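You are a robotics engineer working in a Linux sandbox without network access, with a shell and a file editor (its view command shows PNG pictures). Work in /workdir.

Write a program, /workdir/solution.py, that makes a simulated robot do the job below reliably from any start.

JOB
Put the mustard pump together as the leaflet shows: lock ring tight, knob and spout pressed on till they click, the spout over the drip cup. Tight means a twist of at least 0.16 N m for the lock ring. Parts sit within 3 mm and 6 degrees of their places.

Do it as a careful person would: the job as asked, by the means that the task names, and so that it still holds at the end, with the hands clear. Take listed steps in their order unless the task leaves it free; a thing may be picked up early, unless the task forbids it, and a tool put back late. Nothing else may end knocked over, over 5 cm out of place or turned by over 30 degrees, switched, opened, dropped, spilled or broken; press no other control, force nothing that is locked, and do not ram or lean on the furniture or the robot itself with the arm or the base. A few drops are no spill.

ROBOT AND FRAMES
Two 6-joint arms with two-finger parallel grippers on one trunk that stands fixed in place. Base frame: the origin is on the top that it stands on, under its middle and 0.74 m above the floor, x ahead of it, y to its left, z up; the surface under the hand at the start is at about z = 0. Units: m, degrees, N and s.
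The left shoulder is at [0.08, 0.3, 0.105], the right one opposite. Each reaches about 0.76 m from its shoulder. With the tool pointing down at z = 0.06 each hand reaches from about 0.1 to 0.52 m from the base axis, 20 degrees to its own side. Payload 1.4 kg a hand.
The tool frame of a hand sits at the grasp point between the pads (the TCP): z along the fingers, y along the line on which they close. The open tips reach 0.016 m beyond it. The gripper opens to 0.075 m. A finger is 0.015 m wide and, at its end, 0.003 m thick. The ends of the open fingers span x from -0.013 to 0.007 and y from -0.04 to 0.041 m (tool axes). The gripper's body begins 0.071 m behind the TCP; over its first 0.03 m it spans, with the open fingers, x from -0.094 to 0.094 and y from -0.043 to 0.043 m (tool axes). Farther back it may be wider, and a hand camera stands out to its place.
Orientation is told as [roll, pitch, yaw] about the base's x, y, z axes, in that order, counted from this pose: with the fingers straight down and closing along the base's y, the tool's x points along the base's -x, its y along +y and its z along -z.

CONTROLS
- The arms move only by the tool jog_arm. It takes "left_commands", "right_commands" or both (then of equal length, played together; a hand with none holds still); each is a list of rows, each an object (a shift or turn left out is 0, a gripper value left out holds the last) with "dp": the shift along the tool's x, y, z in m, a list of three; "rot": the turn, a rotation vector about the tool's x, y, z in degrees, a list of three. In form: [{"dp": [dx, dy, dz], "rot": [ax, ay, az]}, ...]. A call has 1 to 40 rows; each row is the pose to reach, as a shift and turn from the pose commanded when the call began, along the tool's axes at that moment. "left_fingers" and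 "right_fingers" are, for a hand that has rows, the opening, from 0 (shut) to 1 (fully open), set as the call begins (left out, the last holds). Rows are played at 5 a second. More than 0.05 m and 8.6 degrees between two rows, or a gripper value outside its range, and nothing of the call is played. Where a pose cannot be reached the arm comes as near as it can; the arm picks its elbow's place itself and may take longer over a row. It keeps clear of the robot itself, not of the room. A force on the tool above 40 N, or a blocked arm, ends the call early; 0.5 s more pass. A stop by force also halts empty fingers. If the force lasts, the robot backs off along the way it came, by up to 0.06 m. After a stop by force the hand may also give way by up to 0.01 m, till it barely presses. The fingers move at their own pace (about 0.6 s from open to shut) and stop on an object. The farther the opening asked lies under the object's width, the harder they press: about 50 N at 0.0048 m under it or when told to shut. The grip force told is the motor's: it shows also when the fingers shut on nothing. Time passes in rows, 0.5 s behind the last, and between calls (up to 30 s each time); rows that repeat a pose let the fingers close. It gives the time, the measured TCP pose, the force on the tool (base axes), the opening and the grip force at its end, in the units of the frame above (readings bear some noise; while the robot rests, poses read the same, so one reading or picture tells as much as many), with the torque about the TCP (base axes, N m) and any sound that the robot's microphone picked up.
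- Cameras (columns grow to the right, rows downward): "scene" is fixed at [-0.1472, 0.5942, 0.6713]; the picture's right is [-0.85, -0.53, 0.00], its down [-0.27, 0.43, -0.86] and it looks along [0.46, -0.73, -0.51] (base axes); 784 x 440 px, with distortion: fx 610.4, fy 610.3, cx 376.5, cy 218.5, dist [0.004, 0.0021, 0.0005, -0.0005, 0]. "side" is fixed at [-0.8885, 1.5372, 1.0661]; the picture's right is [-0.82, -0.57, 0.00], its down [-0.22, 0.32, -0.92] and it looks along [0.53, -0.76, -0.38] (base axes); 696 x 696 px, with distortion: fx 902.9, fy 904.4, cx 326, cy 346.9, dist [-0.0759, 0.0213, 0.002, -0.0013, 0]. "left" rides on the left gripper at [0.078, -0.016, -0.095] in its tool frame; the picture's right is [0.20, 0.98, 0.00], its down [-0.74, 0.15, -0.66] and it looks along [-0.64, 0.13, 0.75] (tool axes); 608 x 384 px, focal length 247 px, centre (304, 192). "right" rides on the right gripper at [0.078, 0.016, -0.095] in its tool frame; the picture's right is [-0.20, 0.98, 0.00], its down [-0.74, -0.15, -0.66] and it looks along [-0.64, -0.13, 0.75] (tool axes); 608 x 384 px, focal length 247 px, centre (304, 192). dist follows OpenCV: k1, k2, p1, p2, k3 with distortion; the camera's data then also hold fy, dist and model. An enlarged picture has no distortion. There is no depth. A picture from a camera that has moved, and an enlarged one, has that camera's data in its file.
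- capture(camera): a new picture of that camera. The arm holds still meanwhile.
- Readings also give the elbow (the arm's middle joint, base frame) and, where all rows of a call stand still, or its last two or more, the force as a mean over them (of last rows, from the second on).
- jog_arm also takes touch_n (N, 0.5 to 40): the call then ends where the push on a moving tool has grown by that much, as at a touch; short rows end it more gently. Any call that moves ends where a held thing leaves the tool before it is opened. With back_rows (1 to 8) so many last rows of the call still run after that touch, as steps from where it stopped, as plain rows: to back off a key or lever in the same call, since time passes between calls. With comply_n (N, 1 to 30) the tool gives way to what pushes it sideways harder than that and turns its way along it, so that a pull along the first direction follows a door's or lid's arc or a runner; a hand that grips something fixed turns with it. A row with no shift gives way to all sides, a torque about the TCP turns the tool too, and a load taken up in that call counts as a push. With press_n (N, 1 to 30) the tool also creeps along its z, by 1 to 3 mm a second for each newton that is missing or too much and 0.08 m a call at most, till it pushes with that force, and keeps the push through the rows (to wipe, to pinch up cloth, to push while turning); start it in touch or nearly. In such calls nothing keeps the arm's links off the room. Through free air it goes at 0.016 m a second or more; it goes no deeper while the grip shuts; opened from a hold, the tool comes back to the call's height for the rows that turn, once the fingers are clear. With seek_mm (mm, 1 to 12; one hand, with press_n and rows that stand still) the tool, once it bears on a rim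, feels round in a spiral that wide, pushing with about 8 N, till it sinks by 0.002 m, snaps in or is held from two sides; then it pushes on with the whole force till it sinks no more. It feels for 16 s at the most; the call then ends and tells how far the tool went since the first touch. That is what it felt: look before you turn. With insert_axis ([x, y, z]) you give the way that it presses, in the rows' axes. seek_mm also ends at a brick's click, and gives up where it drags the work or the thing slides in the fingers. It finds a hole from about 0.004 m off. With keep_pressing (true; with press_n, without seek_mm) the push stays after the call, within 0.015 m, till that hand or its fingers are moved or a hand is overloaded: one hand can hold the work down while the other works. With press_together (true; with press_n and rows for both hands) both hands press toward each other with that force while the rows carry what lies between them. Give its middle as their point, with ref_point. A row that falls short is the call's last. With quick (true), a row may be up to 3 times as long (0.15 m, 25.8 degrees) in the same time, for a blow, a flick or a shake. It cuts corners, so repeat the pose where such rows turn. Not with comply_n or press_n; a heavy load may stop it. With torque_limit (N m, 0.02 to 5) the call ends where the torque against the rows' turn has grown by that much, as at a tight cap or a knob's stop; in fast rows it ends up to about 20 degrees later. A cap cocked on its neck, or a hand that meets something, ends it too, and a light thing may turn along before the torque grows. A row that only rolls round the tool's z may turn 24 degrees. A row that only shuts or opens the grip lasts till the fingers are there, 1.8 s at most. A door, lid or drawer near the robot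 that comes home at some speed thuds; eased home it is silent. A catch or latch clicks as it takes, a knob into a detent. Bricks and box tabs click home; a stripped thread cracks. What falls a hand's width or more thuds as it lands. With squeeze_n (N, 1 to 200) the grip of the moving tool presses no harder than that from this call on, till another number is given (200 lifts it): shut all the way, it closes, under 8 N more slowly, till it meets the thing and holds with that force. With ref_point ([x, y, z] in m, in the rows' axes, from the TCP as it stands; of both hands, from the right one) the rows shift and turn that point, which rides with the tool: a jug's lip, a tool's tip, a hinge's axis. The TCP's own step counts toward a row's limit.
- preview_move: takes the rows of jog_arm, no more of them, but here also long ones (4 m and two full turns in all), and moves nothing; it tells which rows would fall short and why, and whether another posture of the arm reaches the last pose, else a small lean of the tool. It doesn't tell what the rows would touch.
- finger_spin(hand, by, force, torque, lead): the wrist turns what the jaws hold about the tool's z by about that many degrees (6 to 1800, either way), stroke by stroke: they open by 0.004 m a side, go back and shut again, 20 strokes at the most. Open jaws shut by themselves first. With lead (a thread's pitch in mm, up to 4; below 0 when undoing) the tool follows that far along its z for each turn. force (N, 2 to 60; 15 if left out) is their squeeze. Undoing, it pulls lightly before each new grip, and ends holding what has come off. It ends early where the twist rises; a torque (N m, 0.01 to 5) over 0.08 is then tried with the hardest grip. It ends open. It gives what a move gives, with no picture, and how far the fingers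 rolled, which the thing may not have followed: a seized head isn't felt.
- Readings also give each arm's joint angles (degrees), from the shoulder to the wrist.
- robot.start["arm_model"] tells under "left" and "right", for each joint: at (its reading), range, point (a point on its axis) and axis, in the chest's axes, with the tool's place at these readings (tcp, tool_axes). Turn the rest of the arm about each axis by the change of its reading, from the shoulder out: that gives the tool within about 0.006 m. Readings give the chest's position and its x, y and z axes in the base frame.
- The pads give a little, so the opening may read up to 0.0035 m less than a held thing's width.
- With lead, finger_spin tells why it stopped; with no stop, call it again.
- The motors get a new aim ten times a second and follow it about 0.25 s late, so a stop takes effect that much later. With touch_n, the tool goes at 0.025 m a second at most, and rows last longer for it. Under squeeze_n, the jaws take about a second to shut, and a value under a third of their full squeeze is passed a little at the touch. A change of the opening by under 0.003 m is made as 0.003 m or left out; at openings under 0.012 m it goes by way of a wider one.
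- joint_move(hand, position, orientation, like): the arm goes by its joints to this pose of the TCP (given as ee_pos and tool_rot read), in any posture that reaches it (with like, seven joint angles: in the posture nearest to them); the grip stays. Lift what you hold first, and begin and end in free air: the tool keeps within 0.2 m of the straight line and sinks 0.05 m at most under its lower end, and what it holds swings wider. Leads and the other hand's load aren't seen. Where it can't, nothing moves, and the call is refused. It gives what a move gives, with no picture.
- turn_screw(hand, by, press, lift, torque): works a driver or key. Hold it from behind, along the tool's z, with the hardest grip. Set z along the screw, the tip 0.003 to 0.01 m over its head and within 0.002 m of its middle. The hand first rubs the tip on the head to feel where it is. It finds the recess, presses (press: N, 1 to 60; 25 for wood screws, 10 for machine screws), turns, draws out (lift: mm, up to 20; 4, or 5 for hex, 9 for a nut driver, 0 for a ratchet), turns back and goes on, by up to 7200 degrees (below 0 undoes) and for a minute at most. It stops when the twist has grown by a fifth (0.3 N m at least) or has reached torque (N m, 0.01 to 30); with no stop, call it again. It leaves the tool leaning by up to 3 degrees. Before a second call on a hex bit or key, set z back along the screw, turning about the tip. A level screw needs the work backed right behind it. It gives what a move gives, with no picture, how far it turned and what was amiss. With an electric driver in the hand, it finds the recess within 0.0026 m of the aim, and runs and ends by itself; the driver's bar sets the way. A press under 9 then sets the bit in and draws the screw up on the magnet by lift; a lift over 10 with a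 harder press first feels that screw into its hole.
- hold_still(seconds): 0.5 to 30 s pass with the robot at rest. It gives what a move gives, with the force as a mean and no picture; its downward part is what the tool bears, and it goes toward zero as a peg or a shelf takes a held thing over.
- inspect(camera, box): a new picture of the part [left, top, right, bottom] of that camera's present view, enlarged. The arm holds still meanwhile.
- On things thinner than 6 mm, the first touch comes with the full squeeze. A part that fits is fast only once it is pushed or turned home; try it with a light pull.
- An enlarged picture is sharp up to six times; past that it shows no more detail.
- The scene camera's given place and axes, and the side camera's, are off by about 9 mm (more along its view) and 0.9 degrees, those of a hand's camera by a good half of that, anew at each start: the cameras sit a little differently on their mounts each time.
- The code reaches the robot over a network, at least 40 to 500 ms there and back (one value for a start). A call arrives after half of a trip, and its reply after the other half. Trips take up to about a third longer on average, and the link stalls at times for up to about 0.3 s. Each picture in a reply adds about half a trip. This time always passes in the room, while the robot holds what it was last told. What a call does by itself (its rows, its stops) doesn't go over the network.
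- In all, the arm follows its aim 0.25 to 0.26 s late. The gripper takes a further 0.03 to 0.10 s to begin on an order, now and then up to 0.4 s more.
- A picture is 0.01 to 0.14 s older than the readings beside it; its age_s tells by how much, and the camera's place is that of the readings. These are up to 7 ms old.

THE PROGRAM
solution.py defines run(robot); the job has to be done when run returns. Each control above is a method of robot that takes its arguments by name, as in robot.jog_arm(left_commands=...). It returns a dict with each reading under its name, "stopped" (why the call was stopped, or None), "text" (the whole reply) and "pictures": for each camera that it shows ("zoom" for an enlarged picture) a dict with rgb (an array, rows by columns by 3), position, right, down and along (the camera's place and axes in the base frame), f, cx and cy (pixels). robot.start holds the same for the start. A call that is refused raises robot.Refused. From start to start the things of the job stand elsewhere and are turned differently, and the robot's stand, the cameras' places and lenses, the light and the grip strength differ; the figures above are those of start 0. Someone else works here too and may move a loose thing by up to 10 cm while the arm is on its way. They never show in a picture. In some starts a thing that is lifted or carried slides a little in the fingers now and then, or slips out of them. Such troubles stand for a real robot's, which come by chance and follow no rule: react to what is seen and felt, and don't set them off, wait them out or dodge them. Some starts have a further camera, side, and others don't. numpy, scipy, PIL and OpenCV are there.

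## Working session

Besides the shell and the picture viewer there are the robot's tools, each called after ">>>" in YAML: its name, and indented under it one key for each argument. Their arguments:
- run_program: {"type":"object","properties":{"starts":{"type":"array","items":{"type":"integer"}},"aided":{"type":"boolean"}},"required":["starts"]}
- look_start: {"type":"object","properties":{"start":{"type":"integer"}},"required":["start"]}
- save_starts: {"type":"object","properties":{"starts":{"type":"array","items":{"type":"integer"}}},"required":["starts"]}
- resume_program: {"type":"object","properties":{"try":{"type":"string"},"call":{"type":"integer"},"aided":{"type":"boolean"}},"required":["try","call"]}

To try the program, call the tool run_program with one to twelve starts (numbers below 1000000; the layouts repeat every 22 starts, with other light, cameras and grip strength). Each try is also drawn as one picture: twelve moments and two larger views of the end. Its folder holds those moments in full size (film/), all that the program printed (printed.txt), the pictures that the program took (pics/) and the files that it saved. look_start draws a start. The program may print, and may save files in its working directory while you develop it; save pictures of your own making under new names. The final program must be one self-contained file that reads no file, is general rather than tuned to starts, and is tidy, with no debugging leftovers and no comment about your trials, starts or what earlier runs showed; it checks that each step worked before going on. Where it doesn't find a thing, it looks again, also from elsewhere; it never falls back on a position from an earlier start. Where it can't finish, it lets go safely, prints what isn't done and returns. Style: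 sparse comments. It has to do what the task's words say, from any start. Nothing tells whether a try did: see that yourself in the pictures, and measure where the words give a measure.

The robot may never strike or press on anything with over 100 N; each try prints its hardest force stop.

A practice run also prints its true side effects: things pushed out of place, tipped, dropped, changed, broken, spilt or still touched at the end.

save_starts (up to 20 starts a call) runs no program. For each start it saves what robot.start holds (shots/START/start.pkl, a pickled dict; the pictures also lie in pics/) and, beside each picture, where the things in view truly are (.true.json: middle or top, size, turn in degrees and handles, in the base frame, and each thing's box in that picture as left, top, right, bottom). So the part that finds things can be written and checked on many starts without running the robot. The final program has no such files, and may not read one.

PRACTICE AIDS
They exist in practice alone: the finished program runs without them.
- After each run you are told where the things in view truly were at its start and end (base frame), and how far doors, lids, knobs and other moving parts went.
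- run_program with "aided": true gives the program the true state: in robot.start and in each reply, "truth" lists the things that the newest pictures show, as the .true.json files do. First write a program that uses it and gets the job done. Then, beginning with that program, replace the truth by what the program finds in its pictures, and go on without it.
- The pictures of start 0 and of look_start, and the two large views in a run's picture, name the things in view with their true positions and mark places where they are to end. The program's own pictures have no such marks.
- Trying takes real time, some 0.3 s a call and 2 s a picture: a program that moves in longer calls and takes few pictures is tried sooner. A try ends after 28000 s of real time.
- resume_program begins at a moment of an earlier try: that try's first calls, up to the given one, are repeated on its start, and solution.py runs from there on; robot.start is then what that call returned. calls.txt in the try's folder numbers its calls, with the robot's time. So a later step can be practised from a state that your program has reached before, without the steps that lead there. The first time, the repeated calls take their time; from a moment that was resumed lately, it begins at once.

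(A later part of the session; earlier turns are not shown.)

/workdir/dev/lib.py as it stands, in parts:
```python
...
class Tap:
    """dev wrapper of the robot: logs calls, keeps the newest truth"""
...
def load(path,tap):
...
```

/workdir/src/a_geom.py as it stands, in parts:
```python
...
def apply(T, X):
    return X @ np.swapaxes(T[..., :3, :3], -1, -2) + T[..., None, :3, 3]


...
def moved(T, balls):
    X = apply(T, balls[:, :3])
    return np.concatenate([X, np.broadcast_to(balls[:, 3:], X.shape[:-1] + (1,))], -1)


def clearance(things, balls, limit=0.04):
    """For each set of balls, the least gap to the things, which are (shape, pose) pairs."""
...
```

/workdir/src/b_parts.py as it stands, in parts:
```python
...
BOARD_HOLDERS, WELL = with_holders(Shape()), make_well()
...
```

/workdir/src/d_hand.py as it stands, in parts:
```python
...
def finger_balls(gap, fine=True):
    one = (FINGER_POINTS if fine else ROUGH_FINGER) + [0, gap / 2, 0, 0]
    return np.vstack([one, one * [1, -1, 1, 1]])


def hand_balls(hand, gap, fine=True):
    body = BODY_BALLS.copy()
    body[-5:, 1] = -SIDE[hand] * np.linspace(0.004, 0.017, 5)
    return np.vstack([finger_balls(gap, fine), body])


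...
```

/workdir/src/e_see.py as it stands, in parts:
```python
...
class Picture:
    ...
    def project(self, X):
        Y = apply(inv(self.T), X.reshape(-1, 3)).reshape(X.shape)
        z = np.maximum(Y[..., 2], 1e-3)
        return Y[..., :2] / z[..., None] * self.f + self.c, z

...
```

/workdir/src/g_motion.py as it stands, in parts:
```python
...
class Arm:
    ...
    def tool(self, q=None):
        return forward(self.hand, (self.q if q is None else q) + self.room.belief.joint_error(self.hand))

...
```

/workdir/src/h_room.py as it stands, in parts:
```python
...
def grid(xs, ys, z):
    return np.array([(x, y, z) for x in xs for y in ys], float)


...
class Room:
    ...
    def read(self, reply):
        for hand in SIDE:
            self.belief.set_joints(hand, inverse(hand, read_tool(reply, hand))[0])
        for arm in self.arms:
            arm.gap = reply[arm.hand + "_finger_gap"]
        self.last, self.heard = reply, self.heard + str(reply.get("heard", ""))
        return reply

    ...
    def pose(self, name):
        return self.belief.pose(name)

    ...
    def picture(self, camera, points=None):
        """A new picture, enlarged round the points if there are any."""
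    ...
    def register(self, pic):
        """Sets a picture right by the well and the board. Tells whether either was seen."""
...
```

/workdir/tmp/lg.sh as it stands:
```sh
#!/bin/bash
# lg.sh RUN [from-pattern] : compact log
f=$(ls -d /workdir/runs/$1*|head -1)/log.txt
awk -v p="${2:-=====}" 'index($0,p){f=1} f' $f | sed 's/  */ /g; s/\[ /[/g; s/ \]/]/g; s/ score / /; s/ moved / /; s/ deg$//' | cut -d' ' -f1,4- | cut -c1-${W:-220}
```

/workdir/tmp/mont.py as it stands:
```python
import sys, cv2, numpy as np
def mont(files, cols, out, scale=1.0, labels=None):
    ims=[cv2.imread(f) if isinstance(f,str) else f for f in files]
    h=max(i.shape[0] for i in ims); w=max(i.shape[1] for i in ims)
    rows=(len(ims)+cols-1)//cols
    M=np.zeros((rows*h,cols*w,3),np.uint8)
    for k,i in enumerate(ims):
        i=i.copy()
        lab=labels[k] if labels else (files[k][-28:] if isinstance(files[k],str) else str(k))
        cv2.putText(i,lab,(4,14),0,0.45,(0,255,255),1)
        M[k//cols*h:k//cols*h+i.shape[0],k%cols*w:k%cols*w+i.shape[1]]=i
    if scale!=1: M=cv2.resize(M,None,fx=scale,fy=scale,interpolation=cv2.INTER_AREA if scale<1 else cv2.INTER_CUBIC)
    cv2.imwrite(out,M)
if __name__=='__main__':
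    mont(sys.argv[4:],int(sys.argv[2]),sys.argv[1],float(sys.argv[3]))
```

```bash
cd /workdir; W=210 tmp/lg.sh 042_start13 | awk '{n=substr($1,2)+0} (n>=40&&n<=90)||(n>=225&&n<=245)' | sed 's/ off \[[^]]*\]//; s/; the commanded.*//; s/ well \[.*//' | grep -v "settle" | head -48;  ls runs/042_start13 | grep -E '^o0(6|8)'
```

```text
#40 ===== drip cup
#40 GRASP drip cup right 0 tilt 31 [446.6 -482.9 12.3] yaw 84.6 lean 1.2
#41 travel r [-25 10 106 33 91 2] [2.6 -2. 0.41]
#45 obs r:board 0.88/54 1.7 | r:p cup 0.96/168 0.9 | s:p cup 0.84/123 5.1
#48 obs r:p cup 0.96/168 2.0
#50 obs r:p cup 0.90/170 0.9
#50 grip r 41.4 15.7
#51 glide r z 84.7 [-0.05 -0.6 -2.73] F [2.4, -0.6, 0.7] T [0.01, 0.02, -0.03]
#52 obs r:p cup 0.95/130 0.6
#52 SAVED s_held52
#52 ONWARD place 1.8
#53 travel r [30 -27 136 43 104 27] [0.08 -1.61 -1.27]
#55 travel l [89 6 145 -32 127 -78] [0.45 -0.17 0.1]
#61 obs r:well 0.57/272 0.4 | l:well 0.67/254 2.3 | s:well 0.64/239 2.4 | r:p cup 0.82/131 0.7 | l:p cup 0.61/82 1.1 | s:p cup 0.87/62 0.8
#63 obs r:well 0.64/203 1.2 | l:well 0.61/193 0.5 | r:p cup 0.90/131 0.3 | l:p cup 0.68/78 0.9
#63 lower aside 0.5 h 10.7 end 0.0
#64 glide r z 50.5 [0.87 1.22 9.16] F [-4.1, -0.7, 6.8] T [0.09, -0.68, 0.04]
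#66 glide r z 47.5 [-0.82 0.96 8.98] F [-9.0, 0.4, 6.7] T [-0.26, -1.13, -0.24]
#67 lowered False aside 1.3 h 5.2
#67 TROUBLE Failed the drip cup does not go in truth [0.271, -0.206, 0.046] yaw -28.0 tilt 1
#70 glide r z 69.4 [-1.37 -0.73 -1.19] F [-0.6, -0.9, -1.5] T [0.0, 0.0, 0.0]
#70 ONWARD place 3.3
#71 travel r [30 -27 136 43 104 27] [-1.27 -0.04 -0.63]
#71 travel l [89 6 145 -32 127 -78] [0. 0. 0.]
#77 obs r:well 0.57/266 0.5 | l:well 0.63/264 1.2 | s:well 0.65/234 0.7 | r:p cup 0.81/131 0.4 | l:p cup 0.64/82 0.6 | s:p cup 0.85/63 0.7
#82 obs r:well 0.64/204 0.2 | l:well 0.59/197 0.7 | r:p cup 0.87/131 0.2 | l:p cup 0.68/78 0.9
#84 obs r:well 0.62/208 0.3 | l:well 0.63/198 0.3 | r:p cup 0.82/131 0.3 | l:p cup 0.69/78 0.6
#84 lower aside 0.8 h 11.4 end 0.0
#85 glide r z 50.5 [2.04 0.77 9.98] F [-7.0, -1.0, 7.3] T [-0.02, -0.75, -0.05]
#87 glide r z 47.5 [-0.66 0.28 9.84] F [-8.2, -1.7, 8.2] T [0.03, -1.0, -0.16]
#88 lowered False aside 1.6 h 5.7
#88 TROUBLE Failed the drip cup does not go in truth [0.27, -0.206, 0.046] yaw -28.0 tilt 1
#226 travel r [44 -14 130 62 104 -95] [-1.25 1.07 -1.87]
#227 travel l [18 -2 125 48 23 -24] [1.74 1.54 -1.72]
#233 obs r:well 0.50/219 3.2 | l:well 0.67/81 3.8 | s:well 0.75/118 1.2 | r:p cup 0.69/149 0.3 | l:p cup 0.62/27 0.2
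#238 obs r:well 0.60/137 1.3 | l:well 0.71/85 1.1 | r:p cup 0.65/149 0.1 | l:p cup 0.63/30 0.3
#240 obs r:well 0.60/164 1.4 | l:well 0.68/88 0.3 | r:p cup 0.65/149 0.0 | l:p cup 0.69/35 0.2
#240 lower aside 0.9 h 12.9 end 0.0
#241 glide r z 52.6 [0.25 -0.31 1.14] F [-1.0, -0.3, 1.7] T [0.03, 0.01, -0.04]
#242 glide r z 49.6 [0.35 -0.39 4.06] F [-1.5, 0.6, 2.9] T [0.11, 0.12, -0.03]
#242 lowered True aside 0.6 h 0.1
#244 grip r 53.6 0.1
#245 glide r z 102.3 [-2.3 0.03 -1.74] F [-0.7, -0.7, -1.2] T [0.05, 0.03, 0.01]
o063_l_dripcup.jpg
o063_r_dripcup.jpg
o084_l_dripcup.jpg
o084_r_dripcup.jpg
```

```bash
cd /workdir; cat > solution.py <<'E'
exec(open('/workdir/dev/lib.py').read())
def run(robot):
    tap=Tap(robot); job=load('/workdir/runs/042_start13/s_held52.pkl',tap); room=job.room; room.read(robot.start); l,r=room.arms
    r.aim=r.q; l.aim=l.q; ims=[]
    pts=apply(r.tool(),np.vstack([grid((-.1,.0),(-.05,.05),z) for z in (-.09,.01)]))
    for cam in ('scene',l.camera):
        room.register(room.picture(cam)) if cam!='scene' else 0
        pic=room.picture(cam,pts); im=pic.data['rgb'][...,::-1].copy(); im=(255*(im/255)**.6).astype(np.uint8)
        B=moved(r.tool(),finger_balls(r.gap)); u,z=pic.project(B[:,:3])
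        for p,d,b in zip(u,z,B): cv2.circle(im,tuple(p.round().astype(int)),1,(0,255,0),-1)
        cv2.imwrite('cam%d.jpg'%len(ims),im); ims.append(pic)
    H=hand_balls('right',r.gap); c=clearance([(WELL,room.pose('well'))],moved(r.tool(),H)[:,None]); k=np.argsort(c)[:6]; print(np.c_[H[k],c[k]]*1e3)
E
```

```text
(no output)
```

>>> resume_program:
  try: "042_start13"
  call: 64

```text
start 13: the program ran to its end; ended at 177 s after 3 calls; force stops 0; side effects: pump cup is still touched; pump well is still touched; picture: runs/043_start13/film.png
truly, at the start (base frame, m): drip cup middle [0.446, -0.484, 0.028], turned -54.0 degrees; pump lid middle [0.383, 0.036, 0.029], turned -2.0 degrees; pump barrel middle [0.242, -0.005, 0.076], turned -34.0 degrees; valve ball middle [0.29, -0.32, 0.03], turned 90.0 degrees; pump spring middle [0.39, -0.08, 0.057], turned -90.0 degrees; pump plunger middle [0.371, -0.395, 0.052], turned 107.0 degrees; lock ring middle [0.204, -0.377, 0.018], turned -34.0 degrees; pump knob middle [0.44, -0.399, 0.028], turned -118.0 degrees; pump spout middle [0.523, -0.448, 0.02], turned 0.0 degrees; red napkin middle [0.481, 0.276, 0.018], its own corners [[0.499, 0.269, 0.008], [0.533, 0.195, 0.01], [0.459, 0.161, 0.001], [0.379, 0.378, 0.001]], 33% lying open; blue peg tin middle [0.27, 0.34, 0.015], turned -90.0 degrees; clothes peg middle [0.26, 0.245, 0.006], turned -90.0 degrees; yellow t-shirt middle [0.341, -0.682, 0.032], its own corners (two of the hem, then the upper outer ends) [[0.345, -0.761, 0.001], [0.337, -0.689, 0.001], [0.439, -0.633, 0.001], [0.264, -0.737, 0.001]], the middle of its top edge [0.363, -0.598, 0.005], 21% lying open; green fry carton middle [0.37, 0.54, 0.012], turned -90.0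 degrees; red fry carton middle [0.21, 0.54, 0.012], turned -90.0 degrees; pizza box lid flap middle [0.285, 0.625, 0.002], turned to 0.0 degrees (shut 90.0, open 0.0)
truly, at the end (base frame, m): drip cup middle [0.272, -0.206, 0.049], turned -28.0 degrees; pump lid middle [0.383, 0.036, 0.029], turned -2.0 degrees; pump barrel middle [0.242, -0.005, 0.076], turned -34.0 degrees; valve ball middle [0.29, -0.32, 0.03], turned 90.0 degrees; pump spring middle [0.39, -0.08, 0.057], turned -90.0 degrees; pump plunger middle [0.371, -0.395, 0.052], turned 107.0 degrees; lock ring middle [0.204, -0.377, 0.018], turned -34.0 degrees; pump knob middle [0.44, -0.399, 0.028], turned -118.0 degrees; pump spout middle [0.523, -0.448, 0.02], turned 0.0 degrees; mustard well middle [0.34, -0.206, 0.077], turned -89.0 degrees; blue drying board middle [0.375, -0.205, 0.019], turned -90.0 degrees; clothes peg middle [0.26, 0.245, 0.006], turned -90.0 degrees; pump leaflet middle [0.643, -0.18, 0.133], turned -90.0 degrees; blue peg tin middle [0.27, 0.34, 0.015], turned -90.0 degrees; red napkin middle [0.481, 0.276, 0.018], its own corners [[0.499, 0.269, 0.008], [0.533, 0.195, 0.01], [0.459, 0.161, 0.001], [0.379, 0.378, 0.001]], 33% lying open
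truly, parts that move: pizza box lid flap turns from 90 (shut) to 0 (open) degrees: 0 at the start, 0 to 0 on the way, 0 at the end; pizza box lid turns from 90 (shut) to 0 (open) degrees: 0 at the start, 0 to 0 on the way, 0 at the end; pizza box right lid wing turns from 90 (shut) to 0 (open) degrees: 0 at the start, 0 to 0 on the way, 0 at the end
[[-74.   -42.65 -55.     3.85   5.14]
 [-74.   -20.7  -55.     3.85   5.2 ]
 [-74.    20.7  -55.     3.85   5.32]
 [-74.    42.65 -55.     3.85   5.39]
 [  6.   -23.2   16.     0.3   12.16]
 [  6.   -20.7   16.     0.3   12.41]]
```

```bash
cd /workdir; python3 tmp/mont.py tmp/m.jpg 2 0.9 runs/043_start13/cam?.jpg
```

```text
(no output)
```

View /workdir/tmp/m.jpg

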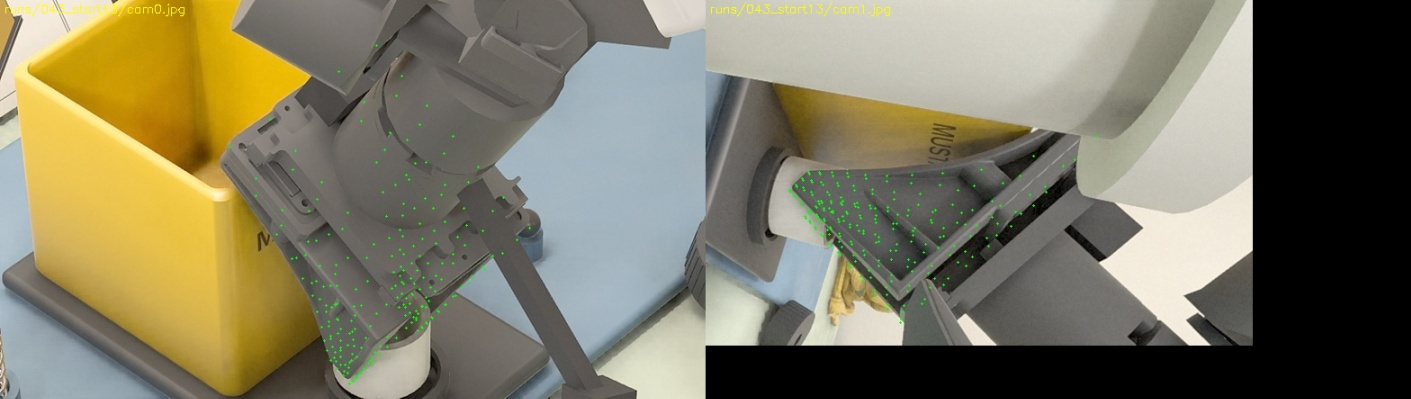

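```bash
cd /workdir; ls src tmp dev; wc -l src/*.py; cat tmp/build.sh; cat tmp/ed.py
```

```text
dev:
__pycache__
ba.py
f1.py
f2.py
fd0.pkl
fd1.pkl
fd10.pkl
fd11.pkl
fd13.pkl
fd14.pkl
fd15.pkl
fd16.pkl
fd18.pkl
fd19.pkl
fd20.pkl
fd21.pkl
fd3.pkl
fd4.pkl
fd5.pkl
fd6.pkl
fd7.pkl
fd8.pkl
fd9.pkl
fitk.py
k0.py
k1.py
kin0.py
lay0.pkl
lay1.pkl
lay10.pkl
lay11.pkl
lay13.pkl
lay14.pkl
lay15.pkl
lay16.pkl
lay17.pkl
lay18.pkl
lay19.pkl
lay20.pkl
lay21.pkl
lay3.pkl
lay4.pkl
lay5.pkl
lay6.pkl
lay7.pkl
lay8.pkl
lay9.pkl
lib.py
m1.py
m2.py
m3.py
m4.py
m5.py
m6.py
models.py
replay.py
sfm.py
sfm2.py
sv0.pkl
sv1.pkl
sv10.pkl
sv11.pkl
sv13.pkl
sv14.pkl
sv15.pkl
sv16.pkl
sv18.pkl
sv19.pkl
sv20.pkl
sv21.pkl
sv3.pkl
sv4.pkl
sv5.pkl
sv6.pkl
sv7.pkl
sv8.pkl
sv9.pkl
t1.py
t2.py
t3.py
t4.py
t5.py
t6.py
t7.py

src:
a_geom.py
b_parts.py
c_arm.py
d_hand.py
e_see.py
f_belief.py
g_motion.py
h_room.py
i_find.py
j_plan.py
k_job.py

tmp:
__pycache__
a.png
a.py
a0.png
a1.png
all.sh
b.png
b.py
b1.py
build.sh
c.py
d.py
e.py
e1.py
e2.py
e3.py
ed.py
ev.sh
f.py
f1.py
f2.py
f3.py
g_old.py
l1.py
l13.jpg
l5.jpg
lg.sh
m.jpg
m.png
m1.png
m2.png
m3.png
mont.py
o1.txt
o2.txt
p1.py
p2.py
p3.py
r1.py
sfm.pkl
sm.sh
sol_main.py
t1.py
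v.py
v2.py
w1.py
   321 src/a_geom.py
   125 src/b_parts.py
    50 src/c_arm.py
    71 src/d_hand.py
   182 src/e_see.py
    82 src/f_belief.py
   254 src/g_motion.py
   305 src/h_room.py
   255 src/i_find.py
   219 src/j_plan.py
   389 src/k_job.py
  2253 total
#!/bin/bash
# build.sh [dev] : the single file; with dev, logging is appended
cd /workdir
cat src/*.py > solution.py
if [ "$1" = dev ]; then
  python3 - >> solution.py <<'P'
s=open('/workdir/dev/lib.py').read()
print('\n\nimport os,sys,pickle,json,time')
print(s[s.index('np.set_printoptions'):])
print('def run(robot): devrun(robot)')
P
fi
python3 -c "import ast;ast.parse(open('solution.py').read())"; wc solution.py
def sub(f,a,b,n=1):
    f=f if '/' in f else __import__('glob').glob('/workdir/src/%s*'%f)[0]
    s=open(f).read(); assert s.count(a)==n,(f,a,s.count(a)); open(f,'w').write(s.replace(a,b))
def cut(f,a,b,new):
    f=f if '/' in f else __import__('glob').glob('/workdir/src/%s*'%f)[0]
    s=open(f).read(); i=s.index(a); j=s.index(b,i+1) if b else len(s); open(f,'w').write(s[:i]+new+s[j:])
```

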